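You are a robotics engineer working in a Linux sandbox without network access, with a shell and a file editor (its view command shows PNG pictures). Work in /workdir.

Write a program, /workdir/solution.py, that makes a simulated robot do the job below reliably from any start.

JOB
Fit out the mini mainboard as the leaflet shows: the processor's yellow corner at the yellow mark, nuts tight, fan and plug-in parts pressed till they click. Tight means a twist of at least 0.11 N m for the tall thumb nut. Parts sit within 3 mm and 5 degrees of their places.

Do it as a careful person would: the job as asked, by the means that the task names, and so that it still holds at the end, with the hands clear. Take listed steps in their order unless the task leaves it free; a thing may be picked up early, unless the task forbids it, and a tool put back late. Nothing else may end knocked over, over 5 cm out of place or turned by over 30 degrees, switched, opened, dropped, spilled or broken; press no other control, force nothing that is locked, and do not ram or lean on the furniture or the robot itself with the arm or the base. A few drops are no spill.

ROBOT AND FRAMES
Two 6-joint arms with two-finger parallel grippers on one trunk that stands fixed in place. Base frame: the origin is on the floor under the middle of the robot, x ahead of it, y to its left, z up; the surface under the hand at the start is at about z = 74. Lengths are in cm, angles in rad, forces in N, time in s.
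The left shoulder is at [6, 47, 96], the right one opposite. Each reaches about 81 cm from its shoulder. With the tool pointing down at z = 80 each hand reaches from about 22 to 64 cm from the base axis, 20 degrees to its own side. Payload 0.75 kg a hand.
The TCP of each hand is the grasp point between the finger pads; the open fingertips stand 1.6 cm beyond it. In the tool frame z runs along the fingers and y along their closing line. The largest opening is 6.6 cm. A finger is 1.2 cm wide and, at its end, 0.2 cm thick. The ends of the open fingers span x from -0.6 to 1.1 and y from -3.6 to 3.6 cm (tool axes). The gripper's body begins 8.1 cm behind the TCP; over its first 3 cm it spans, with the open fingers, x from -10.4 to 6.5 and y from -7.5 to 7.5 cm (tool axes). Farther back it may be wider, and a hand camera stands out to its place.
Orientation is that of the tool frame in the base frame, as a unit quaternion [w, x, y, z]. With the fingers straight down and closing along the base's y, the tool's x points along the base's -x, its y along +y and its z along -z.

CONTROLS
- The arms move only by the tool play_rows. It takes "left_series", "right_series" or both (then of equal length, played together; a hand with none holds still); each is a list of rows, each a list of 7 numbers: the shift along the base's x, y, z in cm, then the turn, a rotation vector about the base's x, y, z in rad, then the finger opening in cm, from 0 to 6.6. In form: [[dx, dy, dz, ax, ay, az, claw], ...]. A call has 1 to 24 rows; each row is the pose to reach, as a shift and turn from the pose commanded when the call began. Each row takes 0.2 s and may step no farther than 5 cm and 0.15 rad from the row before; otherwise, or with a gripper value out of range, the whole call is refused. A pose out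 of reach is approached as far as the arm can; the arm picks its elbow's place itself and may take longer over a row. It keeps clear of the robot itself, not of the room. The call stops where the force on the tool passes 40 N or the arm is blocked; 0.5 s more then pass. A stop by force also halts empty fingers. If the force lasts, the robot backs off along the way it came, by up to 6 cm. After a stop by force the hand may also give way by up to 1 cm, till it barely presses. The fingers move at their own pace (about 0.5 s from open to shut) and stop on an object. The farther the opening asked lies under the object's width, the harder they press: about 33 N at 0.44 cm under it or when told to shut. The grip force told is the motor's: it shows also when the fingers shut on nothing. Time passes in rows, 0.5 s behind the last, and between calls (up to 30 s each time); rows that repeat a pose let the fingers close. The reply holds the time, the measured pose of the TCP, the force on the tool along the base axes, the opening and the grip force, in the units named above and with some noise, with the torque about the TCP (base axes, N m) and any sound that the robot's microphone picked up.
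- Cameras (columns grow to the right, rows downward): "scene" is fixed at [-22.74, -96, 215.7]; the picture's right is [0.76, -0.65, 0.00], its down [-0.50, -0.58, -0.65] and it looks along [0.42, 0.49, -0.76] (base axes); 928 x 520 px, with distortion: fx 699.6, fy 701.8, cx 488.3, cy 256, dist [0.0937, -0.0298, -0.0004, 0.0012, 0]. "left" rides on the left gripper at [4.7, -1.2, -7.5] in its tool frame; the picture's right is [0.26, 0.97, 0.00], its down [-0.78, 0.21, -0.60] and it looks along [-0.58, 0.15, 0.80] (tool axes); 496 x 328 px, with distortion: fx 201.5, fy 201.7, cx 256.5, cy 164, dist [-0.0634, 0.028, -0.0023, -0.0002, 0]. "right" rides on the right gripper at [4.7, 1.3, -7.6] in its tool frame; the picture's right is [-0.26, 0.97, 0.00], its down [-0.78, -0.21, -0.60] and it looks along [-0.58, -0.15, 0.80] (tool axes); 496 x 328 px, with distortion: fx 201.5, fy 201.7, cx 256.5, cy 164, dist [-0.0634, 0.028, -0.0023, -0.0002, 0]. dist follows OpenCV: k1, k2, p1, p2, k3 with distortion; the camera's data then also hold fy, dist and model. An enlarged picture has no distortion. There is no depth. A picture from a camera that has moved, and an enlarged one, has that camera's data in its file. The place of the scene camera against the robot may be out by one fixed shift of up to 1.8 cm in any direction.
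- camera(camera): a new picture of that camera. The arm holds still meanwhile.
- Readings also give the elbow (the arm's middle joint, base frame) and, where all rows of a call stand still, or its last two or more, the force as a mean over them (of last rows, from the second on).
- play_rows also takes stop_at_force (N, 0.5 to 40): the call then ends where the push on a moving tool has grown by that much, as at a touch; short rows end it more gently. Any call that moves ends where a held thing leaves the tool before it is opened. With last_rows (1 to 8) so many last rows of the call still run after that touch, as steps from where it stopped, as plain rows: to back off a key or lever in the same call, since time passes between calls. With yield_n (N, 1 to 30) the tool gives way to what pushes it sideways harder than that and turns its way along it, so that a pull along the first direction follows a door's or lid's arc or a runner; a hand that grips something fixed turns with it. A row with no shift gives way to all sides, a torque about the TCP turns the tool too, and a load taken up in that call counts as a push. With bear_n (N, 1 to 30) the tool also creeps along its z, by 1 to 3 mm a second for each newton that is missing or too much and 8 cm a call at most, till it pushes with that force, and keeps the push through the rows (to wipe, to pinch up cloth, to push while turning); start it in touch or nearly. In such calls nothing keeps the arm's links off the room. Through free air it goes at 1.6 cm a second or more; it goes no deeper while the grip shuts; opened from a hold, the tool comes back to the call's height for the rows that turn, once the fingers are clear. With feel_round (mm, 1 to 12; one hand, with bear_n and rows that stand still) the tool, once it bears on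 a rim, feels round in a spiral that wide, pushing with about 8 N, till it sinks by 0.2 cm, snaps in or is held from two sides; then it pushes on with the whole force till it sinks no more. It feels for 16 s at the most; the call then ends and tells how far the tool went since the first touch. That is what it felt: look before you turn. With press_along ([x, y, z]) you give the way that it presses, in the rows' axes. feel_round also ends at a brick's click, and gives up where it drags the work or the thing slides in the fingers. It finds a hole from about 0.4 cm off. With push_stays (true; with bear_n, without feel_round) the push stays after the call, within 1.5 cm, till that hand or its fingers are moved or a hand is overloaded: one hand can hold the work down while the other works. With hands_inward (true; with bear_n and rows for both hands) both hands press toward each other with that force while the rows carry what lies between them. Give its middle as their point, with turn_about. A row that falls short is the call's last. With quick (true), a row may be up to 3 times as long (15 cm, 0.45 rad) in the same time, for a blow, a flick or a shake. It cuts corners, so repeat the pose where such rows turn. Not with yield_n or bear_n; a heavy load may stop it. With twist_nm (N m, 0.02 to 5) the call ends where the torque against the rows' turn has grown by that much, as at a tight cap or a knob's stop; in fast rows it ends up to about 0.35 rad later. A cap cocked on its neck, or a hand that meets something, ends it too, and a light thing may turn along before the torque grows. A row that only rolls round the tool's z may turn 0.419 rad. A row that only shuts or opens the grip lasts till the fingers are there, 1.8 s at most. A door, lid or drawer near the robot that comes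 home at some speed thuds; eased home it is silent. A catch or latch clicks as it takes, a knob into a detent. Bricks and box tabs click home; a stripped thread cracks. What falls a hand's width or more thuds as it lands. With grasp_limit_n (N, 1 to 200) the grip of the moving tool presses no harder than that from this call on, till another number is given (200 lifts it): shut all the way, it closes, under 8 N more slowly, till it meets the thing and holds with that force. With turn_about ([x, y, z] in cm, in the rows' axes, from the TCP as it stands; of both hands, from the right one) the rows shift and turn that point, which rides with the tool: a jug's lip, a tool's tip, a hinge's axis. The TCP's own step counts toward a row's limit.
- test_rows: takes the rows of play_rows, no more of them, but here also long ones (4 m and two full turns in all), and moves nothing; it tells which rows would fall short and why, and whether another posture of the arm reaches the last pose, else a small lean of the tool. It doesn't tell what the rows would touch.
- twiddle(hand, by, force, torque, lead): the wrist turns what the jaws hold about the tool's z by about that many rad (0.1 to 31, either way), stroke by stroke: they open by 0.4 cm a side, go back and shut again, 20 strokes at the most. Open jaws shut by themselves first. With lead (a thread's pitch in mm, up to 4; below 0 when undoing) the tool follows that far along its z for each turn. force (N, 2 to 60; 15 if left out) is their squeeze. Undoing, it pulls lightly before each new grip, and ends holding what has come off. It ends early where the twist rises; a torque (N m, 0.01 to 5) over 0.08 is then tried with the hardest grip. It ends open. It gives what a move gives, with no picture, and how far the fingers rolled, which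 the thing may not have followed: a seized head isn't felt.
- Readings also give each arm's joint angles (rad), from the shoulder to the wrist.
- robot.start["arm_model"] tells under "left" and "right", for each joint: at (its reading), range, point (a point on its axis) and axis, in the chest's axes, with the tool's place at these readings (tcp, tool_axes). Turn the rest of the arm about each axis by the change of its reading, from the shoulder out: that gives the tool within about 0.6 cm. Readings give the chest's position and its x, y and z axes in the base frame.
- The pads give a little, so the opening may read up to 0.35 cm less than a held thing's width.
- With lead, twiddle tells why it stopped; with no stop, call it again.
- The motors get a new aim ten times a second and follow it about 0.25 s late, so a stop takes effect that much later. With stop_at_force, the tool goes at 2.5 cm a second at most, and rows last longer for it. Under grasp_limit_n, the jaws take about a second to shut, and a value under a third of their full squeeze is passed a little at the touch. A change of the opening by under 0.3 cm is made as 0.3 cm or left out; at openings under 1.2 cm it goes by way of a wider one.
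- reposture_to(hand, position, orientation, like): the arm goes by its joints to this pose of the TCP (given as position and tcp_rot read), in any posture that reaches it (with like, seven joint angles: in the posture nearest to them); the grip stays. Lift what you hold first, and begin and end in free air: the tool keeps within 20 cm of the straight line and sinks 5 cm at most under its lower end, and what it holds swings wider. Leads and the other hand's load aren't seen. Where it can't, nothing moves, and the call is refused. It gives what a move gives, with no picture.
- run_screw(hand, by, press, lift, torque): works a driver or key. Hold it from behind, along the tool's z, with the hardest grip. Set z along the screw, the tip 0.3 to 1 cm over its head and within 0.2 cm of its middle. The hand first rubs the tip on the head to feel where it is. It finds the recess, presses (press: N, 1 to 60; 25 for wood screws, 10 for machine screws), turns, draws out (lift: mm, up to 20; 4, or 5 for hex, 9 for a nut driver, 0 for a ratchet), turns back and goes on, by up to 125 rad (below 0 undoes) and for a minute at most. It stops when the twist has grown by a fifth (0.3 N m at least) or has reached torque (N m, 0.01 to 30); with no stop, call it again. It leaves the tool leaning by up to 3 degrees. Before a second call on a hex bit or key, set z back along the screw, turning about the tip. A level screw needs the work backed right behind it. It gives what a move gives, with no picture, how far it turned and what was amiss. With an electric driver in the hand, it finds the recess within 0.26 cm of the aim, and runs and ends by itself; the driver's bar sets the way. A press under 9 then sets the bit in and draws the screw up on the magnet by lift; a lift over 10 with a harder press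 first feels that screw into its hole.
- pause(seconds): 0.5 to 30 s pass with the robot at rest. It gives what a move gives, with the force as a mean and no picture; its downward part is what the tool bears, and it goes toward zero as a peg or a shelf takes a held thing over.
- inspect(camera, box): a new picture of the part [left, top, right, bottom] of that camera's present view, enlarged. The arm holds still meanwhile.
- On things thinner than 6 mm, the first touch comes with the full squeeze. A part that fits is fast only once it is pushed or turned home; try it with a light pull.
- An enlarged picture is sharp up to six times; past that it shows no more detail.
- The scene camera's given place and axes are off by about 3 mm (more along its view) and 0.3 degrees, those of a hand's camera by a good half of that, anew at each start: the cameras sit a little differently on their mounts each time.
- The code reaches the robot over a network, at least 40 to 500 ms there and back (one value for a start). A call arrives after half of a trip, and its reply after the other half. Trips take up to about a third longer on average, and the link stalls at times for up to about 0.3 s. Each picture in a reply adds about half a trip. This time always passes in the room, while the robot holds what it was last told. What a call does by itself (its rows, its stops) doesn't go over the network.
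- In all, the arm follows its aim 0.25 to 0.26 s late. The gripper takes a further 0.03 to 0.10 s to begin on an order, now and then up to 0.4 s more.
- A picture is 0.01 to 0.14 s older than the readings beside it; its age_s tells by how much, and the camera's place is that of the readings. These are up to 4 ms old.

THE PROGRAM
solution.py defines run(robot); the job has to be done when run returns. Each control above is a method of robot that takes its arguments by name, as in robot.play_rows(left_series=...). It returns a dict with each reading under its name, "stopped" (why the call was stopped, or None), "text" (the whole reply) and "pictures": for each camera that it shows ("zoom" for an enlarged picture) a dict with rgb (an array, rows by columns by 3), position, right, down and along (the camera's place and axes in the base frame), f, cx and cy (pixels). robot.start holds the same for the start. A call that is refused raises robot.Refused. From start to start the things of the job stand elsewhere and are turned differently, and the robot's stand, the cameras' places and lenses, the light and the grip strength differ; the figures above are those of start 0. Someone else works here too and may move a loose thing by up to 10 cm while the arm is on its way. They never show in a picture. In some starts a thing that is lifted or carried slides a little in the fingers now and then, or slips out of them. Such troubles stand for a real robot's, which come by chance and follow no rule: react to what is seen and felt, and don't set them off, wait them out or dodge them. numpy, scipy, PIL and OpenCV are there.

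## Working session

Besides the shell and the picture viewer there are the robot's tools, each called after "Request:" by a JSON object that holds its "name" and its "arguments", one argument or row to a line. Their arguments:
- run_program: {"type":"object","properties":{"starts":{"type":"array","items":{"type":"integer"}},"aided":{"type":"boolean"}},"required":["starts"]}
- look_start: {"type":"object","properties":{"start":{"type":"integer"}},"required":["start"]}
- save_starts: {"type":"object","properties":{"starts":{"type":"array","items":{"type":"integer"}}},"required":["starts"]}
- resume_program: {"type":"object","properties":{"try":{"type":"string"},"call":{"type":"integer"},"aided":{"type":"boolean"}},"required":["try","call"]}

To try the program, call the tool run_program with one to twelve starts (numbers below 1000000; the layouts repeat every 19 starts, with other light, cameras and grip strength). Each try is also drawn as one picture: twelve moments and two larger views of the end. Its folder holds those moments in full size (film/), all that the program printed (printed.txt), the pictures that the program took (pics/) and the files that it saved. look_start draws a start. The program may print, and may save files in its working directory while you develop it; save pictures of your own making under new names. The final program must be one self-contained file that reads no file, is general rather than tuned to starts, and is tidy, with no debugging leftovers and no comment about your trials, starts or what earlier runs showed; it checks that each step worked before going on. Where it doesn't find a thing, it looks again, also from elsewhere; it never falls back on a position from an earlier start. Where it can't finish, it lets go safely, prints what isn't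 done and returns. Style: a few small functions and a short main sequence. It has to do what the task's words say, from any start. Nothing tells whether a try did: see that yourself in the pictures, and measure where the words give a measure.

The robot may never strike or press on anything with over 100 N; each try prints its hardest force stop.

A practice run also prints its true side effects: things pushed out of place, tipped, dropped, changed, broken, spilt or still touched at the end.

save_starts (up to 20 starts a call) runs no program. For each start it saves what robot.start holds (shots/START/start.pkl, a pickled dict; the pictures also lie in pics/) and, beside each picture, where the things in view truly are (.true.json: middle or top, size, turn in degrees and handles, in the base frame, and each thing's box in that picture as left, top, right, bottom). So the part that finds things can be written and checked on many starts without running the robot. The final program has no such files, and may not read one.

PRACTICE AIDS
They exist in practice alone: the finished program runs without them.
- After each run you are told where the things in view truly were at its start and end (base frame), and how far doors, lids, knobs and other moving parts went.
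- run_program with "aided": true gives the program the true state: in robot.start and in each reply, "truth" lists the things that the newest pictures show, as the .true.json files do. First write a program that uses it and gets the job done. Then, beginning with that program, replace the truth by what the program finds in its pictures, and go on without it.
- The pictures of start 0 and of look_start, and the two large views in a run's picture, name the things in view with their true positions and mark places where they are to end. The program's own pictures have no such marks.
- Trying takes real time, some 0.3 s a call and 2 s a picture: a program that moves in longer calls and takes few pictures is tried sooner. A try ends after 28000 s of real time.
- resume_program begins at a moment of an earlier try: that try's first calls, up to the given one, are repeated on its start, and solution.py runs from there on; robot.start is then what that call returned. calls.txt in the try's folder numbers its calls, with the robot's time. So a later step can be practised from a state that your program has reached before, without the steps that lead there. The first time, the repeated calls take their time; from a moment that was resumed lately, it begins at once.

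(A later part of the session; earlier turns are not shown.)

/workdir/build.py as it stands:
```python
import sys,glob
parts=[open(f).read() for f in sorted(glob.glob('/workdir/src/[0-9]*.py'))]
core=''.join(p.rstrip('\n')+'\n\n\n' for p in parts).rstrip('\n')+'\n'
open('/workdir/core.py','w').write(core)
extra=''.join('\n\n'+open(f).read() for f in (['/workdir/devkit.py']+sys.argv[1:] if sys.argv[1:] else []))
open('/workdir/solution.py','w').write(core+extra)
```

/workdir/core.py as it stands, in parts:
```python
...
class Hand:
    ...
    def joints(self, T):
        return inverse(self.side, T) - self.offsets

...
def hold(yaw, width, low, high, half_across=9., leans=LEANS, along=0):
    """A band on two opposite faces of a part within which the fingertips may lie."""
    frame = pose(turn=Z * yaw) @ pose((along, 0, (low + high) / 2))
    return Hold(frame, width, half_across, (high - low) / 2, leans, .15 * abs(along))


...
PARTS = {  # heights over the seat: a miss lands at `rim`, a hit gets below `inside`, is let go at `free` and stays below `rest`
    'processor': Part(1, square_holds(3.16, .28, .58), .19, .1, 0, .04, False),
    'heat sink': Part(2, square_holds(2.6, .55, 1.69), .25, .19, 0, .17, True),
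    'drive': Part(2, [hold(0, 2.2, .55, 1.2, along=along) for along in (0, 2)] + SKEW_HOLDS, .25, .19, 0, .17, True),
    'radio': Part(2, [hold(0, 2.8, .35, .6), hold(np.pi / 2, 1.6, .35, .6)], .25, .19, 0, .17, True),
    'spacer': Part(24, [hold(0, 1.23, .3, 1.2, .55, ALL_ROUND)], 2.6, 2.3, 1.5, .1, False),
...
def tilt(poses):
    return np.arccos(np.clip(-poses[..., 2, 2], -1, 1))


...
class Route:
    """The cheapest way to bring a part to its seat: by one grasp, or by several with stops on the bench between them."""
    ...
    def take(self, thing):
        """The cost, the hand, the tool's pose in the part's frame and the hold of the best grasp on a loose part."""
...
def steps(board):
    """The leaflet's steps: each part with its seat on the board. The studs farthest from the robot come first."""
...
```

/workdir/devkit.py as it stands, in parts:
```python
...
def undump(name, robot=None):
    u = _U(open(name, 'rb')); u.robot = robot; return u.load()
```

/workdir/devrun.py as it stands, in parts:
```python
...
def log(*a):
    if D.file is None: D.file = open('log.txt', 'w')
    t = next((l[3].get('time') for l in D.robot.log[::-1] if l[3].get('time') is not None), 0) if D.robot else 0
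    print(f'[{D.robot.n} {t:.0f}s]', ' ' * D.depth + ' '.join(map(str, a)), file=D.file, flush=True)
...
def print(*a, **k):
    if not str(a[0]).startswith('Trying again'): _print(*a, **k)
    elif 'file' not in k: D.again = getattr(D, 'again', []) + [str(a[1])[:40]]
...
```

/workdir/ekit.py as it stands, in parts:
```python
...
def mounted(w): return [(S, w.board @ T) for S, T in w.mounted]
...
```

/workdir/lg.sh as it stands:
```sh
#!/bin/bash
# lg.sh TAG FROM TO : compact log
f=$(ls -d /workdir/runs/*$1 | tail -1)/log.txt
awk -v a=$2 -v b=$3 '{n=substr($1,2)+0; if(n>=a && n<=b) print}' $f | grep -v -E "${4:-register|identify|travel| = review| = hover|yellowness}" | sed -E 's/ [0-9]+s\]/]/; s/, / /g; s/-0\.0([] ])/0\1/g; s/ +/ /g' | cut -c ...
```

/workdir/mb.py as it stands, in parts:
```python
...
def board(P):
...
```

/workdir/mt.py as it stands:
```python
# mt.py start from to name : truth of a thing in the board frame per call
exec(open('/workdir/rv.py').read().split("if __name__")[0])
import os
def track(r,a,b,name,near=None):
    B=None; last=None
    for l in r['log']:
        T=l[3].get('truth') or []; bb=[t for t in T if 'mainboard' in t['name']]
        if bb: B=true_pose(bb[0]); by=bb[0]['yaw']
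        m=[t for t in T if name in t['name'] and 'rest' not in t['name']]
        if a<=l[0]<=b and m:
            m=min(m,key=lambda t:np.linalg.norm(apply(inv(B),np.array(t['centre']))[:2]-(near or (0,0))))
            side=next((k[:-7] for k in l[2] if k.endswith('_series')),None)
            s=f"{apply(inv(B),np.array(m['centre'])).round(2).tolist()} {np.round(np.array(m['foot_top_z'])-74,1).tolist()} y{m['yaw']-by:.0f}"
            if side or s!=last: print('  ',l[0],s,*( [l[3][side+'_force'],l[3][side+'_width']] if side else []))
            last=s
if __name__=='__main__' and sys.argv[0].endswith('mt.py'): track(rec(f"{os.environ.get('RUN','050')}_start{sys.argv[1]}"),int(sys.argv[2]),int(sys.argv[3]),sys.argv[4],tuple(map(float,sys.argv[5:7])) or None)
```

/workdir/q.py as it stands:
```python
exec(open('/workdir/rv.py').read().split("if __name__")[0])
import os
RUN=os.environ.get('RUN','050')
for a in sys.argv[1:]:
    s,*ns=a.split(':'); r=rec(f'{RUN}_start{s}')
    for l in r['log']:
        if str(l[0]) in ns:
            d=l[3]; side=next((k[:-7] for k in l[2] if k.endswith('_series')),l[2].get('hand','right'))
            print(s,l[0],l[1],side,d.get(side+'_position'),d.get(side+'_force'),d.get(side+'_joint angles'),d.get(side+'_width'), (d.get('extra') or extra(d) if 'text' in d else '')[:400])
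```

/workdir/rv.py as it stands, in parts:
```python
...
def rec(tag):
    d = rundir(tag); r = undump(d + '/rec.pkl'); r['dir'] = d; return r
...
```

```bash
cd /workdir; cat > tr.py <<'EOF'
# tr.py RUN_start name x y [from to]: truth history (base frame) of the thing that starts nearest to x y
import sys
A=sys.argv[1:]; sys.argv=['x']
exec(open('/workdir/mt.py').read().split("if __name__=='__main__' and")[0])
r=rec(A[0]); p=np.array([float(A[2]),float(A[3])]); last=None; a,b=(int(A[4]),int(A[5])) if len(A)>4 else (0,1e9); n=0
for l in r['log']:
    m=[t for t in l[3].get('truth') or [] if A[1] in t['name'] and 'rest' not in t['name']]
    if not m: continue
    m=min(m,key=lambda t:np.linalg.norm(np.array(t['centre'][:2])-p))
    if np.linalg.norm(np.array(m['centre'][:2])-p)>float(os.environ.get('JUMP',60)): continue
    p=np.array(m['centre'][:2]); s=np.r_[m['centre'],m['tilt']/15]
    if a<=l[0]<=b and (last is None or np.abs(s-last).max()>float(os.environ.get('D',.25))):
        side=next((k[:-7] for k in l[2] if k.endswith('_series')),None)
        print(l[0],m['centre'],m['foot_top_z'],'y',m['yaw'],'t',m['tilt'],*([side[0],l[3][side+'_position'],l[3][side+'_width']] if side else [])); last=s; n+=1
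        if n>int(os.environ.get('N',25)): break
EOF
JUMP=3 python3 tr.py 055_start78 "memory module" 47.7 -11.1; JUMP=3 N=6 python3 tr.py 055_start78 "memory module" 47.7 -6.9;  ./lg.sh 055_start78 1596 1690 "register|push|settle|fit#|= " | cut -c1-120
```

```text
1 [47.7, -11.1, 76.2] [74.6, 77.9] y -90.0 t 0
1624 [47.8, -10.7, 76.2] [74.6, 77.9] y -90.0 t 1 r [43.03, -10.69, 77.97] 0.58
1625 [47.9, -10.5, 80.2] [78.5, 81.8] y -90.0 t 1 r [43.06, -10.54, 81.89] 0.58
1626 [47.9, -8.4, 75.1] [74.4, 75.8] y 89.0 t 101 r [46.66, 2.97, 85.13] 0.58
1 [47.7, -6.9, 76.2] [74.6, 77.9] y -90.0 t 0
1460 [47.6, -6.7, 80.2] [78.5, 81.9] y -90.0 t 0 r [42.9, -6.74, 81.99] 0.58
1606 [47.4, -6.6, 78.1] [76.4, 79.8] y -89.0 t 1 r [42.89, -6.7, 79.88] 0.58
1608 [47.6, -6.7, 77.1] [75.3, 78.8] y -90.0 t 1 r [43.03, -6.69, 78.87] 0.58
1609 [47.6, -6.5, 78.2] [76.4, 79.9] y -90.0 t 1 r [43.08, -6.59, 79.97] 0.58
1610 [47.7, -6.7, 77.2] [75.5, 78.9] y -90.0 t 1 r [43.09, -6.75, 78.99] 0.58
1611 [47.9, -6.4, 76.9] [75.2, 78.6] y -89.0 t 1 r [43.33, -6.5, 78.61] 0.58
[1596] misplacement () <51.74 2.79 75.52 y89 t0> <51.74 2.91 75.87 y89 t0> -> (0.121 0.430)
[1596] tuck right memory <51.75 2.81 75.54 y89 t0> 0.071 -> False
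[1596] !! insert Setback the memory didn't go in
[1596] withdraw 
[1598] grip left 4.9 -> 4.9 0.0
[1600] travel left <27.00 38.00 102.00 y180 t11> -> None
[1603] travel right <27.00 -38.00 102.00 y180 t11> -> None
[1604] put right False -> (False <47.85 -6.53 74.60 y90 t0>)
[1604] lay_down right <47.85 -6.53 74.60 y90 t0>
[1606] travel right <43.08 -6.53 80.04 y0 t25> -> None
[1613] grip right 1.48 -> 1.48 0.0
[1614] let_go right -> memory
[1614] fetch memory
[1614] hover memory
[1615] travel right <40.98 -10.73 84.41 y0 t33> -> None
[1616] grip right 3.68 -> 3.67 0.1
[1616] review right memory
[1619] grip right 1.58 -> 1.58 0.1
[1624] grip right 0 -> 0.58 31.8
[1625] put right False -> (True <51.78 3.03 75.50 y89 t0>)
[1625] insert right memory <51.78 3.03 75.50 y89 t0>
[1626] travel right <46.87 3.04 85.24 y-1 t33> -> None
[1627] travel left <30.27 17.90 95.13 y133 t34> -> None
[1629] line_up right <5.00 0.80 1.50 y180 t0> 1.610 True
[1639] peck right <51.26 2.91 75.90 y89 t3> 0.070 <-0.00 -6.65 -0.00 y0 t0> -> [0.06 -0.027 0.21]
[1648] misplacement () <51.73 2.93 75.53 y89 t0> <51.71 2.96 75.83 y89 t1> -> (0.067 0.418)
[1648] tuck right memory <51.70 2.90 75.53 y89 t0> 0.070 -> True
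[1650] grip right 1.48 -> 1.48 0.0
[1651] let_go right 8 -> memory
[1651] inspect right memory 0.475
[1655] misplacement () <51.70 2.89 75.51 y-91 t0> <51.72 2.89 75.84 y-91 t1> -> (0.034 0.461)
[1655] click_in memory
[1655] best_press memory -> (left <0.00 0.20 5.11 y-90 t22>)
[1657] travel right <27.00 -38.00 102.00 y180 t11> -> None
[1658] travel left <51.91 2.90 83.12 y179 t22> -> None
[1659] travel right <35.32 -11.84 94.78 y-133 t34> -> None
[1662] grip left 0.3 -> 0.31 0.1
[1666] ** heard: snap
[1668] grip left 1.5 -> 1.49 0.0
[1670] grip left 4 -> 4.0 0.0
[1670] inspect left memory 0
[1674] misplacement () <51.76 2.80 75.50 y-90 t0> <51.71 2.68 75.47 y-90 t4> -> (0.154 0.060)
[1674] fetch memory
[1674] hover memory
[1675] travel left <27.00 38.00 102.00 y180 t11> -> None
[1676] travel right <45.22 -6.32 85.05 y0 t34> -> None
[1677] grip right 3.68 -> 3.67 0.0
[1677] review right memory
[1679] !! hover Setback no way was found to take the memory
[1679] withdraw 
[1681] grip left 4.9 -> 4.9 0.0
[1683] grip right 4.57 -> 4.57 0.0
[1686] travel right <27.00 -38.00 102.00 y180 t11> -> None
[1687] fetch memory
[1687] hover memory
[1687] !! hover Setback no way was found to take the memory
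[1687] withdraw 
[1689] grip left 5.8 -> 5.8 0.0
```

```bash
cd /workdir; cat t40.py; ls tmp/world*.pkl | wc -l; nproc; cat src/6_calibrate.py | head -130
```

```text
exec(open('sv.py').read())
import sys, time
for n in map(int, sys.argv[1:]):
    w=undump(f'tmp/world{n}.pkl'); w.setbacks=0; t0=time.time(); out=[]
    for h in w.hands: h.q=h.wanted=h.joints(h.home)
    for step in steps(w.board):
        s=step.kind[:3]+':'; things=[t for t in w.loose if t.kind==step.kind]
        if not things: out.append(s+'MISSING'); w.mounted.append(step); continue
        try:
            for leg in range(4):
                r=Route(w,step); things=[t for t in w.loose if t.kind==step.kind]; thing=min(things,key=lambda t:r.take(t)[0]); c,h,G,hd=r.take(thing); width=hd.width; thing.hold=hd; thing.origin=thing.T
                if np.isinf(c): s+='NOGRASP'; w.loose.remove(thing); break
                cr=crowding(Relief(w.scene(thing)),(thing.T@G)[None],width+PLAY)[0]
                s+=f' {h.side[0].upper()}{np.degrees(tilt(thing.T@G)):.0f}'+('*%.1f'%hd.cost if hd.cost else '')+(f'(c{cr:.1f})' if cr>.25 else '')
                w.loose.remove(thing); h.held=thing; thing.T=inv(G); h.width=width
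                at,place=Route(w,step).put(h); h.held=None; thing.T=place; cr=crowding(Relief(w.scene()),(place@G)[None],width+PLAY)[0]
                s+=f'>{np.degrees(tilt(place@G)):.0f}'+(f'(c{cr:.1f})' if cr>.25 else '')
                if at: break
                s+='^' if step.kind=='nut' and place[2,2]>.9 else '_'; w.loose.append(thing)
            w.mounted.append(step)
            if step.kind=='nut': h,tools=best_stroke(w,step); s+=f' [{h.side[0].upper()}{np.degrees(tilt(tools[0])):.0f} {(len(tools)-1)*.131:.1f}]'
            elif PARTS[step.kind].clicks: h,G=best_press(w,step); s+=f' [{h.side[0].upper()}{np.degrees(tilt(G)):.0f}]'
        except Setback as e: s+=f' !!{e}'
        out.append(s)
    print(n,w.board[:2,3].round(),round(time.time()-t0),'s',' '.join(out),flush=True)
31
2
OUTLOOKS = [(20, .15), (27, .2), (33, .28), (38, .42), (42, .6)]  # x, lean
BOARD_VIEWS = [(0, .2, 27), (.7, .1, 24), (-.7, .1, 24), (-.5, .3, 20), (.4, .3, 20), (0, 0, 19), (1.3, -.1, 21),
               (-1.3, -.1, 21)]  # turn, lean, distance


def outlook(hand, number, aside=(0, 0, 0)):
    x, lean = OUTLOOKS[number]
    return upright(np.add([x, 30 * hand.sign, 108], aside), 0, lean) @ pose(turn=Z * .26 * hand.sign)


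def aimed(hand, target, turn, lean, distance):
    """A tool pose, well over the bench and within reach, from which the camera sees the target beyond the fingers."""
    yaw = hand.bearing(target)
    eye = upright((0, 0, 0), yaw + turn, lean) @ hand.mount
    T = upright(target - unit(eye[:3, 2] - .3 * eye[:3, 1]) * distance - eye[:3, 3], yaw + turn, lean)
    T[2, 3] = max(T[2, 3], TABLE + 10)
    while hand.joints(T)[1] > 1.05:
        T = shifted(T, -spin(Z, yaw) @ X)
    return T


def bench_grey(view, white):
    pixels = view.rgb.reshape(-1, 3) * white
    grey = (np.ptp(pixels, axis=1) < .22 * pixels.max(1)) & (pixels.max(1) > 80) & (pixels.max(1) < 215)
    return np.median(pixels[grey], 0)


def fit_mount(hand):
    """Finds the camera's true place on the gripper from the fingers, at three openings. Tells whether it did."""
    views, sky = [], ([box(0, 0, 900, 900, 30, 31, (1, 1, 1), (1, 1, 1))], np.eye(4))
    for opening in (1.5, 4, OPEN):
        hand.grip(opening)
        view = hand.look(apply(hand.pose, np.array([[0, y, z] for y in (-4.2, 4.2) for z in (-2.5, 2.5)])))
        view.T, view.covers, view.shape = hand.given_mount, [], finger_shape(hand.width)
        views.append(view)
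    T, share = fit(None, np.eye(4), np.array([.2, .2, .2, .004, .004, .004]), views, [sky], rounds=4)
    hand.mount = inv(T) @ hand.given_mount
    return share > .6


def greenest(view):
    area = grid(np.arange(26, 60, CELL), np.arange(-28, 28, CELL), [TABLE + 1.4])[:, :, 0]
    backdrop = Backdrop(view, [BENCH])
    backdrop.seek([box(0, 0, 1, 1, 0, 1, GREEN)], glare=0)
    heat = cv2.GaussianBlur(np.maximum(vote([backdrop], area), 0), (0, 0), 5 / CELL, borderType=cv2.BORDER_CONSTANT)
    return area.reshape(-1, 3)[heat.argmax()]


def board_in(view, tool, parts=()):
    """Tries the board, with the parts on it, in every turn at the greenest place of a view, and then about the best try."""
    def attempt(T):
        doubt = np.hstack([spread_about(T, tool, .8, .03), np.diag([1., 1., 0, 0, 0, .12])[:, [0, 1, 5]]])
        return fit([*BOARD, *parts], T, doubt, [view], [(BENCH[0], pose(Z * (TABLE - 6)))], 5)

    centre, tries = levelled(pose(greenest(view)), TABLE), []
    for again in range(4):
        tries += [attempt(shifted(centre, CHANCE.normal(size=3) * (2, 2, 1) * bool(again)) @ turn) for turn in turns(16)]
        for _ in range(2):
            T = best(tries)[0]
            tries += [attempt(T @ move) for move in (*turns(4), *map(pose, around(0, 2)))]
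        if best(tries)[1] > .7:
            break
    return best(tries)


def locate_board(hand, parts=()):
    """Looks for the board from afar and then from near by."""
    for number in (1, 2, 0):
        hand.swing(outlook(hand, number))
        centre = greenest(hand.snap())
        hand.swing(aimed(hand, centre, *BOARD_VIEWS[0]))
        T, share = board_in(hand.look(around(centre, 17)), hand.pose, parts)
        if share > .55:
            return T
    raise Setback("the board wasn't found")


def fit_offsets(hands, sightings, board):
    """Finds the joint offsets of the arms and the board's pose that explain all sightings of the board."""
    def place(x):
        return nudged(levelled(board, TABLE), np.r_[x[0], x[1], 0, 0, 0, x[2]])

    def misfit(x):
        rows = [x[:3] / (5, 5, .2), x[3:] / .04]
        for hand, q, seen in sightings:
            tool = forward(hand.side, q + x[3:].reshape(-1, 6)[hands.index(hand)])
            rows.append(offset(tool, place(x) @ inv(seen)) / (.06, .06, .06, .004, .004, .004))
        return np.concatenate(rows)

    x = least_squares(misfit, np.zeros(3 + 6 * len(hands)), loss='soft_l1', f_scale=3).x
    for hand, offsets in zip(hands, x[3:].reshape(-1, 6)):
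        hand.offsets = offsets
    return place(x)


def calibrate(hands):
    """Learns the cameras' colours and mounts, and the arms' offsets from views of the board. Gives the board's pose."""
    for hand in hands:
        hand.swing(hand.home)
    sightings = []
    for hand in hands:
        for number in (1, 2, 3):
            hand.swing(outlook(hand, number))
            hand.white = bench_grey(hand.snap((.3, 0), .4), hand.white)
            if fit_mount(hand):
                break
        board = locate_board(hand)
        for count, place in enumerate(BOARD_VIEWS):
            if count:
                hand.swing(aimed(hand, board[:3, 3] + Z, *place))
            view = hand.look(corners(BOARD[:1], board))
            T, share = fit(BOARD, board, spread_about(board, hand.pose, *((.9, .05), (.4, .02))[count > 2]), [view], [BENCH], 6)
            sightings += [(hand, hand.q, inv(hand.pose) @ T)] * int(share > .55)
            board = fit_offsets(hands, sightings, board)
        hand.swing(hand.home)
        if sum(seer is hand for seer, *_ in sightings) < 5:
            raise Setback(f"the {hand.side} arm couldn't be calibrated")
    return board
```

```bash
cd /workdir; cat sv.py; ls tmp/world*.pkl | tr '\n' ' '; python3 build.py devrun.py; cat > t41.py <<'EOF'
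exec(open('sv.py').read())
import sys, time
for n in map(int, sys.argv[1:]):
    w=undump(f'tmp/world{n}.pkl'); w.setbacks=0; out=[]
    for h in w.hands: h.q=h.wanted=h.joints(h.home)
    st=steps(w.board); w.mounted=st[:-2]; w.loose=[t for t in w.loose if t.kind in ('memory','memory rack','peg rack','stand')]
    for step in st[-2:]:
        s=''
        for al in (0,2,4):
            PARTS['memory']=PARTS['memory']._replace(holds=[hold(np.pi/2,.68,1.9,3.2,along=al)._replace(cost=0)])
            r=Route(w,step); things=[t for t in w.loose if t.kind=='memory']; thing=min(things,key=lambda t:r.take(t)[0]); c,h,G,hd=r.take(thing)
            s+=f' a{al}:{h.side[0]}{np.degrees(tilt(thing.T@G)):.0f} {c:.2f}'
            if al==0: s+=' (seat '+' '.join(f'{v:.2f}' for v in r.after_grasp.min(1))+')'
        w.loose.remove(thing); w.mounted.append(step); out.append(s)
    print(n%19,w.board[:2,3].round(),' |'.join(out),flush=True)
EOF
python3 t41.py $(seq 19 37)
```

```text
exec(open('/workdir/core.py').read()); exec(open('/workdir/devkit.py').read())
import glob
def load(n):
    hands, board, shots, truth = undump(glob.glob(f'/workdir/runs/04[4567]_start{n}/survey.pkl')[0])
    H = {h.side: h for h in hands}; views = []
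    for s in shots:
        h = H[s['side']]; T = h.true(s['q']); v = View(s['picture'], T @ h.mount, h.white)
        v.covers = [(finger_shape(s['width'], .1, None), T)]; v.q = s['q']; v.side = s['side']; views.append(v)
    return hands, board, views, truth
def free_mask(v):
    m = np.ones(v.rgb.shape[:2], np.uint8)
    for S, T in v.covers:
        for s in S:
            p = apply(T, s.corners); c = apply(inv(v.T), p)
            cv2.fillConvexPoly(m, cv2.convexHull(np.clip(v.project(p), -3000, 3000).astype(np.int32)), 0)
    return m
def ortho(views, z=74, s=6, x=(18, 84), y=(-62, 62)):
    gx, gy = np.meshgrid(np.arange(x[1], x[0], -1 / s), np.arange(y[1], y[0], -1 / s), indexing='ij'); P = np.stack([gx, gy, gx * 0 + z], -1)
    out = np.zeros(P.shape, np.float32); best = np.zeros(P.shape[:2])
    for v in views:
        px = v.project(P).astype(np.float32); ok = v.inside(px, 2) & (apply(inv(v.T), P)[..., 2] > 1)
        ok &= cv2.remap(free_mask(v), px, None, cv2.INTER_NEAREST) > 0
        d = P - v.T[:3, 3]; w = ok * v.f * (-unit(d)[..., 2]) ** 2 / np.linalg.norm(d, axis=-1)
        out = np.where((w > best)[..., None], v.colours(px), out); best = np.maximum(best, w)
    return np.clip(out * 150, 0, 255).astype('uint8')
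def crop(v, p, r, size=400):
    c = v.project(np.array(p, float)); s = r * v.f / np.linalg.norm(p - v.T[:3, 3])
    M = np.array([[2 * s / size, 0, c[0] - s], [0, 2 * s / size, c[1] - s]])
    return cv2.warpAffine(raw(v), M, (size, size), flags=cv2.INTER_CUBIC | cv2.WARP_INVERSE_MAP)
def seeing(views, p, margin=15):
    p = np.array(p, float); out = []
    for v in views:
        px = v.project(p)
        if v.inside(px, margin) and apply(inv(v.T), p)[2] > 1 and (margin < 0 or free_mask(v)[int(px[1]), int(px[0])]): out.append((-v.f / np.linalg.norm(p - v.T[:3, 3]), len(out), v))
    return [o[2] for o in sorted(out)]
tmp/world19.pkl tmp/world20.pkl tmp/world21.pkl tmp/world22.pkl tmp/world23.pkl tmp/world24.pkl tmp/world25.pkl tmp/world26.pkl tmp/world27.pkl tmp/world28.pkl tmp/world29.pkl tmp/world30.pkl tmp/world31.pkl tmp/world32.pkl tmp/world33.pkl tmp/world34.pkl tmp/world35.pkl tmp/world36.pkl tmp/world37.pkl tmp/world38.pkl tmp/world39.pkl tmp/world40.pkl tmp/world42.pkl tmp/world44.pkl tmp/world46.pkl tmp/world47.pkl tmp/world48.pkl tmp/world49.pkl tmp/world50.pkl tmp/world52.pkl tmp/world55.pkl 0 [45. -2.]  a0:r4 0.20 (seat inf 0.07) a2:r4 0.19 a4:r4 0.17 | a0:r4 0.17 (seat inf 0.04) a2:r4 0.15 a4:r4 0.15
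1 [43.  7.]  a0:l15 0.69 (seat 0.12 3.30) a2:l13 0.67 a4:l13 0.51 | a0:l31 1.75 (seat 0.19 inf) a2:l22 1.34 a4:l22 0.97
2 [53.  6.]  a0:r42 8.74 (seat 1.73 7.91) a2:r33 2.88 a4:r33 1.75 | a0:r33 1.80 (seat 1.52 1.21) a2:r24 1.41 a4:r24 1.01
3 [38. -1.]  a0:r4 0.15 (seat 0.95 0.02) a2:r4 0.17 a4:r4 0.17 | a0:r4 0.15 (seat inf 0.01) a2:r4 0.15 a4:r4 0.15
4 [41.  3.]  a0:r4 0.22 (seat 0.29 0.09) a2:r4 0.21 a4:r4 0.19 | a0:r4 0.18 (seat 0.54 0.05) a2:r4 0.16 a4:r4 0.15
5 [49. -1.]  a0:r13 0.40 (seat inf 0.19) a2:r4 0.38 a4:r4 0.30 | a0:r4 0.35 (seat inf 0.15) a2:r4 0.28 a4:r4 0.25
6 [43.  6.]  a0:r13 0.42 (seat 0.19 0.32) a2:r13 0.50 a4:r13 0.28 | a0:r13 0.27 (seat 0.30 0.18) a2:r4 0.23 a4:r4 0.21
7 [35.  5.]  a0:r15 0.74 (seat 0.01 0.39) a2:r13 0.60 a4:r13 0.32 | a0:r22 0.92 (seat 0.03 0.57) a2:r15 0.71 a4:r13 0.40Traceback (most recent call last):
  File "/workdir/t41.py", line 11, in <module>
    r=Route(w,step); things=[t for t in w.loose if t.kind=='memory']; thing=min(things,key=lambda t:r.take(t)[0]); c,h,G,hd=r.take(thing)
                                                                            ~~~^^^^^^^^^^^^^^^^^^^^^^^^^^^^^^^^^^
ValueError: min() iterable argument is empty
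```

```bash
cd /workdir; python3 t41.py 46 28 29 30 31 32 33 34 35 36 37 2>&1 | tail -12
```

```text
8 [46.  1.]  a0:r13 0.26 (seat 1.41 0.18) a2:r4 0.25 a4:r4 0.22 | a0:r4 0.22 (seat inf 0.10) a2:r4 0.19 a4:r4 0.16
9 [48.  3.]  a0:r22 0.78 (seat 1.65 0.44) a2:r13 0.61 a4:r13 0.31 | a0:r13 0.37 (seat 1.54 0.26) a2:r13 0.30 a4:r4 0.25
10 [ 36. -11.]  a0:r4 0.13 (seat inf 0.02) a2:r4 0.15 a4:r4 0.15 | a0:r4 0.13 (seat inf 0.02) a2:r4 0.13 a4:r4 0.13
11 [43. -4.]  a0:r4 0.23 (seat inf 0.03) a2:r4 0.23 a4:r4 0.23 | a0:r4 0.21 (seat inf 0.01) a2:r4 0.21 a4:r4 0.21
Traceback (most recent call last):
  File "/workdir/t41.py", line 11, in <module>
    r=Route(w,step); things=[t for t in w.loose if t.kind=='memory']; thing=min(things,key=lambda t:r.take(t)[0]); c,h,G,hd=r.take(thing)
                                                                            ~~~^^^^^^^^^^^^^^^^^^^^^^^^^^^^^^^^^^
ValueError: min() iterable argument is empty
```

```bash
cd /workdir; for n in 50 32 33 34 35 36 37; do python3 t41.py $n 2>&1 | tail -1; done; cat t37.py
```

```text
12 [ 45. -12.]  a0:r4 0.14 (seat inf 0.01) a2:r4 0.15 a4:r4 0.16 | a0:r4 0.14 (seat inf 0.01) a2:r4 0.14 a4:r4 0.13
13 [41.  7.]  a0:r13 0.47 (seat 0.13 0.29) a2:r13 0.56 a4:r4 0.35 | a0:r13 0.36 (seat 0.22 0.18) a2:r4 0.27 a4:r4 0.25
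14 [43.  0.]  a0:r4 0.29 (seat 1.04 0.09) a2:r4 0.29 a4:r4 0.27 | a0:r4 0.26 (seat 1.34 0.05) a2:r4 0.24 a4:r4 0.23
15 [53.  1.]  a0:r22 1.09 (seat inf 0.76) a2:r22 1.19 a4:r13 0.43 | a0:r22 0.73 (seat inf 0.41) a2:r13 0.40 a4:r13 0.30
16 [42. -7.]  a0:r4 0.22 (seat inf 0.01) a2:r6 0.23 a4:r4 0.24 | a0:r4 0.22 (seat inf 0.01) a2:r4 0.22 a4:r4 0.22
17 [42.  8.]  a0:r22 0.85 (seat 0.11 0.48) a2:r13 0.79 a4:r13 0.43 | a0:r13 0.43 (seat 0.19 0.25) a2:r13 0.37 a4:r4 0.30
18 [48. -3.]  a0:r13 0.23 (seat inf 0.15) a2:r4 0.22 a4:r4 0.18 | a0:r4 0.21 (seat inf 0.09) a2:r4 0.18 a4:r4 0.15
exec(open('sv.py').read())
import sys, time
KINDS=['processor','heat sink','drive','radio']+['spacer']*4+['cooler']+['nut']*4+['fan']+['memory']*2
def travel(*a): pass
_find=find; LOG=[]
def find(b,kind,*a):
    T,sh=_find(b,kind,*a); LOG.append((kind,T,sh)); return T,sh
for n in map(int, sys.argv[1:]):
    hands, board, views, truth = load(n); t0=time.time(); LOG.clear()
    w=World.__new__(World); w.hands=hands; w.board=board; w.fixed=[]; w.loose=[]; w.mounted=[]; w.due=[Thing(k,None) for k in KINDS]
    per=(len(views)-16)//2; reg=[]
    for k,h in enumerate(hands):
        h.sign=np.sign(SHOULDERS[h.side][1]); h.home=upright([27, 38 * h.sign, 102], 0, .2); h.held=None
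        for j in range(per//4):
            new=views[k*per+4*j:][:4]; h.q=new[0].q; B,sh=register(w,h,new); reg.append(f'{sh*100:.0f}')
            if sh>.6:
                right=board@inv(B)
                for v in new: v.T=right@v.T; v.covers=[(s,right@T) for s,T in v.covers]
    views=views[:2*per]; furnish(w,views); take_stock(w,views); out=[]
    for kind,P,sh in LOG:
        S=SHAPES[kind]
        if P is None: out.append(f'{kind} NONE'); continue
        tr = [t for t in truth if NAMES.get(t['name']) == kind]; e = ''
        if tr:
            t = min(tr, key=lambda t: np.linalg.norm(t['centre'] - middle(S, P))); d = np.linalg.norm(t['centre'] - middle(S, P))
            fold = {'fan': 90, 'processor': 90, 'cooler': 90, 'heat sink': 90}.get(kind, 180); a = 0 if kind in ('spacer', 'nut') else (np.degrees(offset(true_pose(t), P)[5]) + fold / 2) % fold - fold / 2
            e = f' !!{d:.1f}/{a:.0f}' if d > 1 or abs(a) > 5 else ''
            if kind=='spacer' and P[2,2]<.9: e+=' LYING'
        out.append(f'{kind[:3]} {sh * 100:.0f}{e}')
    print(n, round(time.time() - t0), 'min', round(min(l[2] for l in LOG),2), ', '.join(o for o in out if '!' in o or 'NONE' in o or 'LY' in o or int(o.split()[1])<60), flush=True)
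    dump(w, f'tmp/world{n}.pkl')
```

```bash
cd /workdir; grep -E "!!|======|\*\*" runs/055_start86/log.txt | sed -E 's/ [0-9]+s\]/]/; s/ +/ /g' | cut -c1-150 | head -50; D=1 N=14 python3 tr.py 055_start86 "blue drive" 39 -28
```

```text
[0] ====== prepare cpu 1 04:47:32
[58] ====== fit_part processor cpu 33 04:50:34
[148] ====== fit_part heat sink cpu 93 04:56:54
[194] ** heard: snap
[201] ====== fit_part drive cpu 102 04:58:12
[218] ** stopped in row 11 (right hand): the held thing left the tool; the commanded pose is now the measured one
[218] !! travel Setback the right arm was stopped: stopped in row 11 (right hand): the held thing left the tool; the commanded pose is now the measure
[279] !! hover Setback no drive was found
[339] !! hover Setback no drive was found
[399] !! hover Setback no drive was found
[405] ====== fit_part radio cpu 183 05:04:44
[508] ** heard: snap
[515] ====== fit_part spacer cpu 205 05:07:23
[548] ====== fit_part spacer cpu 211 05:08:27
[590] ====== fit_part spacer cpu 218 05:09:41
[632] ====== fit_part spacer cpu 225 05:10:49
[668] ====== fit_part cooler cpu 232 05:11:56
[750] ====== fit_part nut cpu 246 05:14:50
[850] ====== fit_part nut cpu 259 05:20:40
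[910] !! inspect Setback the nut doesn't sit on its seat
[924] !! review Setback the nut isn't where it was seen
[1119] ====== fit_part nut cpu 313 05:29:43
[1244] ====== fit_part nut cpu 326 05:35:40
[1244] !! hover Setback no way was found to take the nut
[1254] !! hover Setback no way was found to take the nut
[1260] !! hover Setback no way was found to take the nut
[1266] !! hover Setback no way was found to take the nut
[1272] ====== fit_part fan cpu 331 05:36:20
[1319] ** heard: snap
[1326] ====== fit_part memory cpu 338 05:37:58
[1387] ** heard: snap
[1395] ====== fit_part memory cpu 347 05:39:58
[1464] ** heard: snap
[1472] ====== g cpu 357 05:42:30
1 [26.0, -45.5, 74.6] [74.0, 75.2] y 11.0 t 0
217 [26.1, -45.6, 78.6] [78.0, 79.2] y 11.0 t 0 r [26.54, -45.62, 80.36] 2.09
218 [29.3, -23.4, 74.6] [74.0, 75.2] y 15.0 t 180 r [35.16, -18.96, 83.29] 0.0
```

```bash
cd /workdir; grep -E "!!|======|\*\*" runs/055_start87/log.txt | sed -E 's/ [0-9]+s\]/]/; s/ +/ /g' | cut -c1-150 | head -34; D=.4 N=14 python3 tr.py 055_start87 "heat sink" 63 -29
```

```text
[0] ====== prepare cpu 1 04:48:27
[58] ====== fit_part processor cpu 30 04:51:22
[177] ====== fit_part heat sink cpu 89 04:58:09
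[197] !! fetch Setback the heat sink wasn't gripped as planned
[207] !! review Setback the heat sink isn't where it was seen
[271] !! review Setback the heat sink isn't where it was seen
[335] !! review Setback the heat sink isn't where it was seen
[342] ====== fit_part drive cpu 159 05:03:52
[447] ** heard: snap
[454] ====== fit_part radio cpu 200 05:07:13
[514] ** heard: snap
[521] ====== fit_part spacer cpu 209 05:09:09
[534] !! fetch Setback the spacer wasn't gripped as planned
[573] ====== fit_part spacer cpu 219 05:10:30
[608] ====== fit_part spacer cpu 225 05:11:29
[649] ====== fit_part spacer cpu 233 05:12:45
[794] !! insert Setback the spacer didn't go in
[931] !! insert Setback the spacer didn't go in
[939] ** heard: thud | stopped in row 6 (left hand): the held thing left the tool; the commanded pose is now the measured one
[939] !! travel Setback the left arm was stopped: stopped in row 6 (left hand): the held thing left the tool; the commanded pose is now the measured o
[940] ** heard: thud, thud
[1000] !! hover Setback no spacer was found
[1006] ====== fit_part memory cpu 312 05:23:04
[1104] !! inspect Setback the memory doesn't sit on its seat
[1116] !! review Setback the memory isn't where it was seen
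[1321] !! insert Setback the memory didn't go in
[1464] !! insert Setback the memory didn't go in
[1479] ====== fit_part memory cpu 387 05:38:37
[1534] ** heard: snap
[1542] ====== g cpu 393 05:40:08
1 [63.3, -29.2, 74.8] [74.0, 75.7] y 141.0 t 0
189 [62.9, -28.6, 75.4] [73.9, 76.9] y 142.0 t 41 r [62.8, -29.12, 76.77] 3.46
190 [62.7, -28.8, 75.3] [74.0, 76.6] y -20.0 t 90 r [62.74, -29.99, 75.51] 3.46
197 [63.6, -29.4, 75.3] [74.0, 76.6] y -74.0 t 90 r [63.13, -29.87, 76.16] 1.58
```

```bash
cd /workdir; ./lg.sh 055_start87 177 198 "NOTHING" | cut -c1-150; python3 q.py 87:187:191 2>&1 | cut -c1-250 | head -30; cat q4.py
```

```text
[177] fit#59 register board [177 175] share 0.88 moved [0.04 0.01 0.04] [0 0.0 0.0]
[177] fit#60 register board [174 176] share 0.77 moved [0.04 0.04 -0.05] [0 -0.1 0.0]
[177] fit#61 inspect processor [175 176] share 0.76 moved [0.05 -0.03 0.02] [0.2 0.5 0.0]
[177] misplacement () <44.18 -1.50 75.45 y-87 t0> <44.23 -1.53 75.50 y-87 t0> -> (0.060 0.063)
[177] yellowness () <44.23 -1.53 75.50 y-87 t0> -> 0.955
[177] = inspect 0.041
[177] = insert 0.041
[177] ====== fit_part heat sink cpu 89 04:58:09
[177] fetch heat sink
[177] hover heat sink
[178] travel left <27.00 38.00 102.00 y180 t11> -> None
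[180] travel right <62.62 -30.07 83.08 y59 t15> -> None
[181] grip right 5.6 -> 5.54 0.0
[181] review right heat sink
[182] fit#62 register board [182] share 0.00 moved [0.0 0.0 0.0] [0.0 0.0 0.0]
[182] fit#63 fit_loose radio [182] share 0.80 moved [-0.01 -0.23 0.07] [0 0.0 1.9]
[182] fit#64 fit_loose radio [182] share 0.80 moved [-0.01 -0.04 0.0] [0 0.1 0.1]
[182] fit#65 fit_loose nut [182] share 0.77 moved [0.04 -0.01 0.1] [-0.9 -2.9 0.5]
[182] fit#66 fit_loose nut [182] share 0.77 moved [-0.02 -0.01 0.0] [0.0 -0.1 0.0]
[182] fit#67 fit_about heat sink [182] share 0.49 moved [0.35 -0.07 0.04] [0 0 -7.4]
[182] fit#68 fit_about heat sink [182] share 0.49 moved [-0.65 -0.07 0.06] [0 0.0 -7.5]
[182] fit#69 fit_about heat sink [182] share 0.49 moved [0.35 -1.07 0.04] [0 0 -7.4]
[182] fit#70 fit_about heat sink [182] share 0.46 moved [1.09 0.12 -0.07] [0.0 0 -7.3]
[182] fit#71 fit_about heat sink [182] share 0.49 moved [0.34 0.92 0.04] [0.0 0.0 -7.4]
[183] fit#72 fit_loose heat sink [182 183] share 0.62 moved [-0.08 -0.1 0.11] [-0.1 0 -0.2]
[183] fit#73 fit_loose heat sink [182 183] share 0.67 moved [-0.02 -0.01 0.03] [-0.1 -0.1 -0.1]
[183] fit#74 fit_loose heat sink [182 183] share 0.28 moved [-0.39 0.18 -0.29] [0.2 -0.1 0]
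[183] fit#75 fit_loose heat sink [182 183] share 0.23 moved [-0.17 -0.21 0] [0.1 0.0 -0.1]
[183] = review ()
[183] = hover (right heat sink <0.00 0.63 2.20 y-90 t15> ())
[184] grip right 3.5 -> 3.46 0.1
[186] settle right <63.26 -29.45 78.31 y51 t15> 0.200 -> [0.015 0.006 0.008]
[187] fit#76 fit_loose heat sink [183 187] share 0.64 moved [0 -0.01 0.11] [0.0 0.0 0.0]
[187] fit#77 fit_loose heat sink [183 187] share 0.67 moved [-0.01 0 0.06] [0.1 -0.1 0.0]
[196] settle right <63.25 -29.46 76.26 y51 t15> 0.090 -> [0.105 0.024 0.261]
[197] grip right 0 -> 1.58 32.1
[197] !! fetch Setback the heat sink wasn't gripped as planned
[197] withdraw 
[198] push [0.0 0.0 0.0] moved [-0.09 0.06 -0.16] read [-2.1 -0.2 -1.7] 
Traceback (most recent call last):
  File "/workdir/q.py", line 5, in <module>
    s,*ns=a.split(':'); r=rec(f'{RUN}_start{s}')
                          ~~~^^^^^^^^^^^^^^^^^^^
  File "<string>", line 5, in rec
  File "<string>", line 3, in rundir
IndexError: list index out of range
exec(open('/workdir/rv.py').read().split("if __name__")[0])
import os
for a in sys.argv[1:]:
    s,lo,hi=a.split(':'); r=rec(f"{os.environ.get('RUN','052')}_start{s}"); print(a)
    for p in r['plays']:
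        if int(lo)<=p['n']<=int(hi):
            f=lambda v:str((v*1000).round().astype(int).tolist())
            print(p['n'],'want-q0',f(p['path'][-1]-p['q0']),'aim-want',f(p['aim']-p['path'][-1]),'q-want',f(p['q']-p['path'][-1]),'trim',f(p['trim']))
    print('q',p['q'].round(2))
```

```bash
cd /workdir; export RUN=055; python3 q4.py 87:184:196 | cut -c1-200; cat mv.py; python3 mv.py 87:77 87:73; python3 - <<'EOF'
import sys; sys.argv=['x']
exec(open('/workdir/mt.py').read().split("if __name__=='__main__' and")[0])
r=rec('055_start87')
for l in r['log'][184:191]:
    print(l[0],l[3].get('right_position'),l[3].get('right_force'),[ (t['name'][:9],t['centre'],t['yaw'],t['tilt']) for t in l[3].get('truth') or [] if np.linalg.norm(np.array(t['centre'][:2])-(63,-29))<9])
EOF
```

```text
87:184:196
185 want-q0 [18, 55, -5, -24, -77, 152] aim-want [5, -9, -18, -3, -3, 5] q-want [0, 7, -11, -2, 9, -4] trim [0, 0, 0, 0, 0, 0]
186 want-q0 [0, 24, 19, 6, -47, -4] aim-want [0, -9, -2, 2, -3, -5] q-want [0, -2, 4, 0, -6, 3] trim [0, 0, 0, 0, 0, 0]
188 want-q0 [1, 41, -9, 4, -26, -7] aim-want [0, -9, -11, 1, -3, -5] q-want [-1, -16, -5, 7, -3, -7] trim [0, 0, 0, 0, 0, 0]
189 want-q0 [1, 2, 5, -9, 17, 11] aim-want [2, -6, 0, -6, 2, 9] q-want [13, -7, 16, 5, -16, 3] trim [0, 8, 2, -3, 1, 4]
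190 want-q0 [-13, 21, -16, -3, 2, -6] aim-want [-5, -1, -16, -6, 1, -1] q-want [2, 6, 2, -6, 8, 5] trim [0, 8, 2, -3, 1, 4]
191 want-q0 [-2, -21, -2, 5, 6, -1] aim-want [-3, -36, -14, 3, -2, -1] q-want [1, 9, -9, -2, 6, -2] trim [0, 5, 1, 0, -2, 1]
192 want-q0 [-1, 6, 9, 4, -20, -1] aim-want [-3, -4, -1, 3, -5, -1] q-want [1, 1, 10, 2, -10, 2] trim [0, 5, 1, 0, -2, 1]
193 want-q0 [-1, -16, -10, -4, 24, 1] aim-want [-3, -37, -22, -4, 3, 3] q-want [1, 0, 2, 2, 4, -3] trim [-1, 4, -4, -1, 3, 0]
194 want-q0 [-1, 15, -3, -1, -18, 0] aim-want [-2, -5, -20, -2, 0, 1] q-want [2, 3, 1, -6, -4, 4] trim [-1, 4, -4, -1, 3, 0]
195 want-q0 [-2, -17, -1, 4, 18, 0] aim-want [-4, -38, -17, 5, 5, -2] q-want [2, -3, 0, 4, 7, 2] trim [-2, 3, -4, 2, 5, -1]
196 want-q0 [-2, 17, 0, -2, -21, -5] aim-want [-4, -6, -15, -1, 2, -6] q-want [1, -5, 0, -4, -2, 2] trim [-2, 3, -4, 2, 5, -1]
q [ 0.48 -0.53  2.22 -0.11  1.3   0.46]
# mv.py start:fit# ... -> tmp/a.png
exec(open('/workdir/rv.py').read().split("if __name__")[0])
import os
RUN=os.environ.get('RUN','050'); ims=[]; R={}
for a in sys.argv[1:]:
    s,k=a.split(':'); r=R.get(s) or R.setdefault(s,rec(f'{RUN}_start{s}')); f=r['fits'][int(k)]
    for m in f['views']:
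        v=revive(r,m); im=draw(v,f['solids'] or v.shape,f['T'],f['scene'],float(os.environ.get('S',1)))
        cv2.putText(im,f"{s}#{k} {f['who'][0]} {m['number']} {f['share']:.2f}",(5,18),0,.55,(255,255,0),2); ims.append(im)
save(ims,'tmp/a.png',min(len(ims),int(os.environ.get('N',4))))
185 [63.15, -29.89, 79.87] [-5.6, -0.9, 0.4] [('tall thum', [56.0, -31.5, 75.0], -29.0, 90), ('gold heat', [63.3, -29.2, 74.8], 141.0, 0)]
186 [63.12, -29.89, 78.05] [0.5, 0.4, 1.0] [('tall thum', [56.0, -31.5, 75.0], -29.0, 90), ('gold heat', [63.3, -29.2, 74.8], 141.0, 0)]
187 None None [('tall thum', [56.0, -31.5, 75.0], -29.0, 90), ('gold heat', [63.3, -29.2, 74.8], 141.0, 0)]
188 [63.58, -29.72, 77.14] [-1.6, -2.6, 10.1] [('tall thum', [56.0, -31.5, 75.0], -29.0, 90), ('gold heat', [63.5, -29.1, 74.8], 141.0, 0)]
189 [62.8, -29.12, 76.77] [2.0, 1.7, 0.7] [('tall thum', [56.0, -31.5, 75.0], -29.0, 90), ('gold heat', [62.9, -28.6, 75.4], 142.0, 41)]
190 [62.74, -29.99, 75.51] [-8.1, -1.9, 4.2] [('tall thum', [56.0, -31.5, 75.0], -29.0, 90), ('gold heat', [62.7, -28.8, 75.3], -20.0, 90)]
191 [63.08, -29.85, 76.55] [1.6, 1.5, -2.2] [('tall thum', [56.0, -31.5, 75.0], -29.0, 90), ('gold heat', [62.8, -28.9, 75.3], 154.0, 90)]
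```

View /workdir/tmp/a.png

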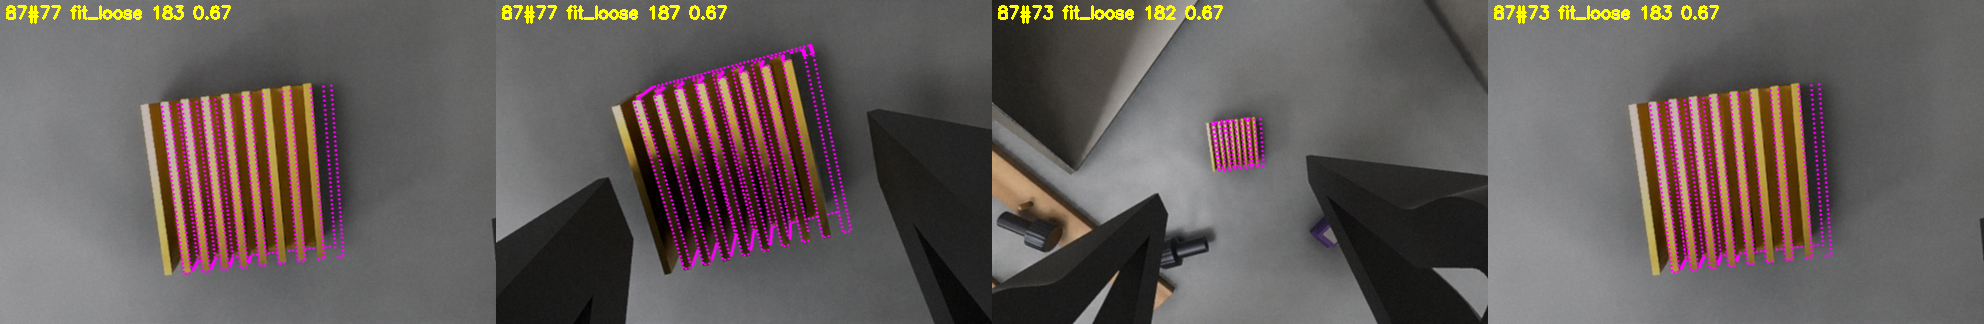

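```bash
cd /workdir; cat > sl.py <<'EOF'
import sys,glob; A=sys.argv[1:]; sys.argv=['x']
exec(open('/workdir/mt.py').read().split("if __name__=='__main__' and")[0])
for d in sorted(sum([glob.glob(f'runs/{a}_start*/log.txt') for a in A],[])):
    t=open(d).read()
    if 'left the tool' not in t: continue
    tag=d.split('/')[1]
    try: r=rec(tag)
    except Exception as e: print(tag,'?'); continue
    L=r['log']
    for i,l in enumerate(L):
        if 'left the tool' in str(l[3].get('stopped')):
            side=next(k[:-7] for k in l[2] if k.endswith('_series')); p=np.array(l[3][side+'_position'])
            p0=next(np.array(m[3][side+'_position']) for m in L[i-1::-1] if side+'_position' in m[3])
            before=min(L[i-1][3]['truth'],key=lambda t:np.linalg.norm(t['centre']-p0)); olds=[t['centre'] for t in L[i-1][3]['truth'] if t is not before]
            after=next(([t for t in m[3]['truth'] if t['name']==before['name'] and min(np.linalg.norm(np.subtract(t['centre'],o)) for o in olds)>.3] for m in L[i+3:i+4]),None)
            print(tag,l[0],before['name'],'from',before['centre'],'t',before['tilt'],'rows',len(l[2][side+'_series']),l[3]['stopped'][11:17],'hand',p.round(1),'->',[(t['centre'],t['tilt']) for t in after or []])
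EOF
python3 sl.py 048 049 050 051 052 053 054 055 056 2>&1 | cut -c1-220
```

```text
049_start57 1085 tall thumb nut from [48.7, -14.2, 78.4] t 0 rows 3 row 3  hand [ 48.6 -13.2  81.3] -> [([49.8, -13.5, 78.4], 0)]
050_start59 606 gold heat sink from [46.8, 9.9, 76.8] t 0 rows 18 row 9  hand [42.6 21.5 97.1] -> [([47.1, 25.1, 75.2], 22)]
050_start59 2307 red memory module from [50.9, -0.1, 76.5] t 46 rows 2 row 1  hand [46.3 -0.9 78.6] -> [([50.9, 0.1, 76.5], 47)]
050_start60 128 processor from [31.2, 18.0, 78.2] t 26 rows 12 row 1  hand [31.5 17.8 81.3] -> [([30.7, 18.5, 75.7], 0)]
050_start60 472 blue drive from [24.0, -38.2, 99.9] t 7 rows 11 row 8  hand [ 30.5 -36.6  84.4] -> [([27.6, -36.3, 74.6], 0)]
050_start62 1735 small fan from [48.2, 35.9, 78.7] t 0 rows 15 row 8  hand [53.8 17.4 83.7] -> [([53.0, 25.8, 74.6], 0)]
050_start77 985 tall thumb nut from [44.1, 4.6, 78.4] t 0 rows 22 row 7  hand [45.8  6.  81. ] -> [([44.0, 4.6, 78.4], 0)]
052_start63 398 red memory module from [42.3, 0.9, 83.8] t 1 rows 5 row 5  hand [42.4  0.6 81.4] -> [([42.3, 0.9, 77.6], 4)]
055_start79 680 tall thumb nut from [42.5, -2.3, 78.4] t 0 rows 19 row 15 hand [43.9 -2.8 80.7] -> [([41.8, -3.7, 78.4], 0)]
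055_start80 1246 tall thumb nut from [38.2, 1.7, 78.4] t 0 rows 22 row 10 hand [37.1  1.3 80.8] -> [([38.7, 1.3, 78.4], 0), ([46.2, 1.3, 78.4], 0), ([38.7, 8.8, 78.4], 0), ([46.2, 8.8, 78.4], 0)]
055_start84 1213 tall thumb nut from [42.1, 7.5, 78.4] t 0 rows 22 row 12 hand [41.6  7.5 80.7] -> [([50.9, 0.0, 78.4], 0), ([50.3, 7.5, 78.4], 0), ([42.9, 6.9, 78.4], 0)]
055_start86 218 blue drive from [26.1, -45.6, 78.6] t 0 rows 16 row 11 hand [ 35.2 -19.   83.3] -> [([29.3, -23.4, 74.6], 180)]
055_start87 939 orange spacer from [27.8, 37.7, 99.7] t 31 rows 21 row 6  hand [ 30.7  35.  100. ] -> [([17.2, 35.7, 0.6], 90)]
056_start69 185 red memory module from [45.7, -16.7, 77.5] t 8 rows 3 row 1  hand [ 50.2 -17.2  81.4] -> [([45.7, -16.1, 77.5], 13)]
056_start76 286 red memory module from [44.1, -8.7, 77.4] t 13 rows 2 row 2  hand [44.5 -8.4 81. ] -> [([44.2, -7.7, 76.5], 56)]
```

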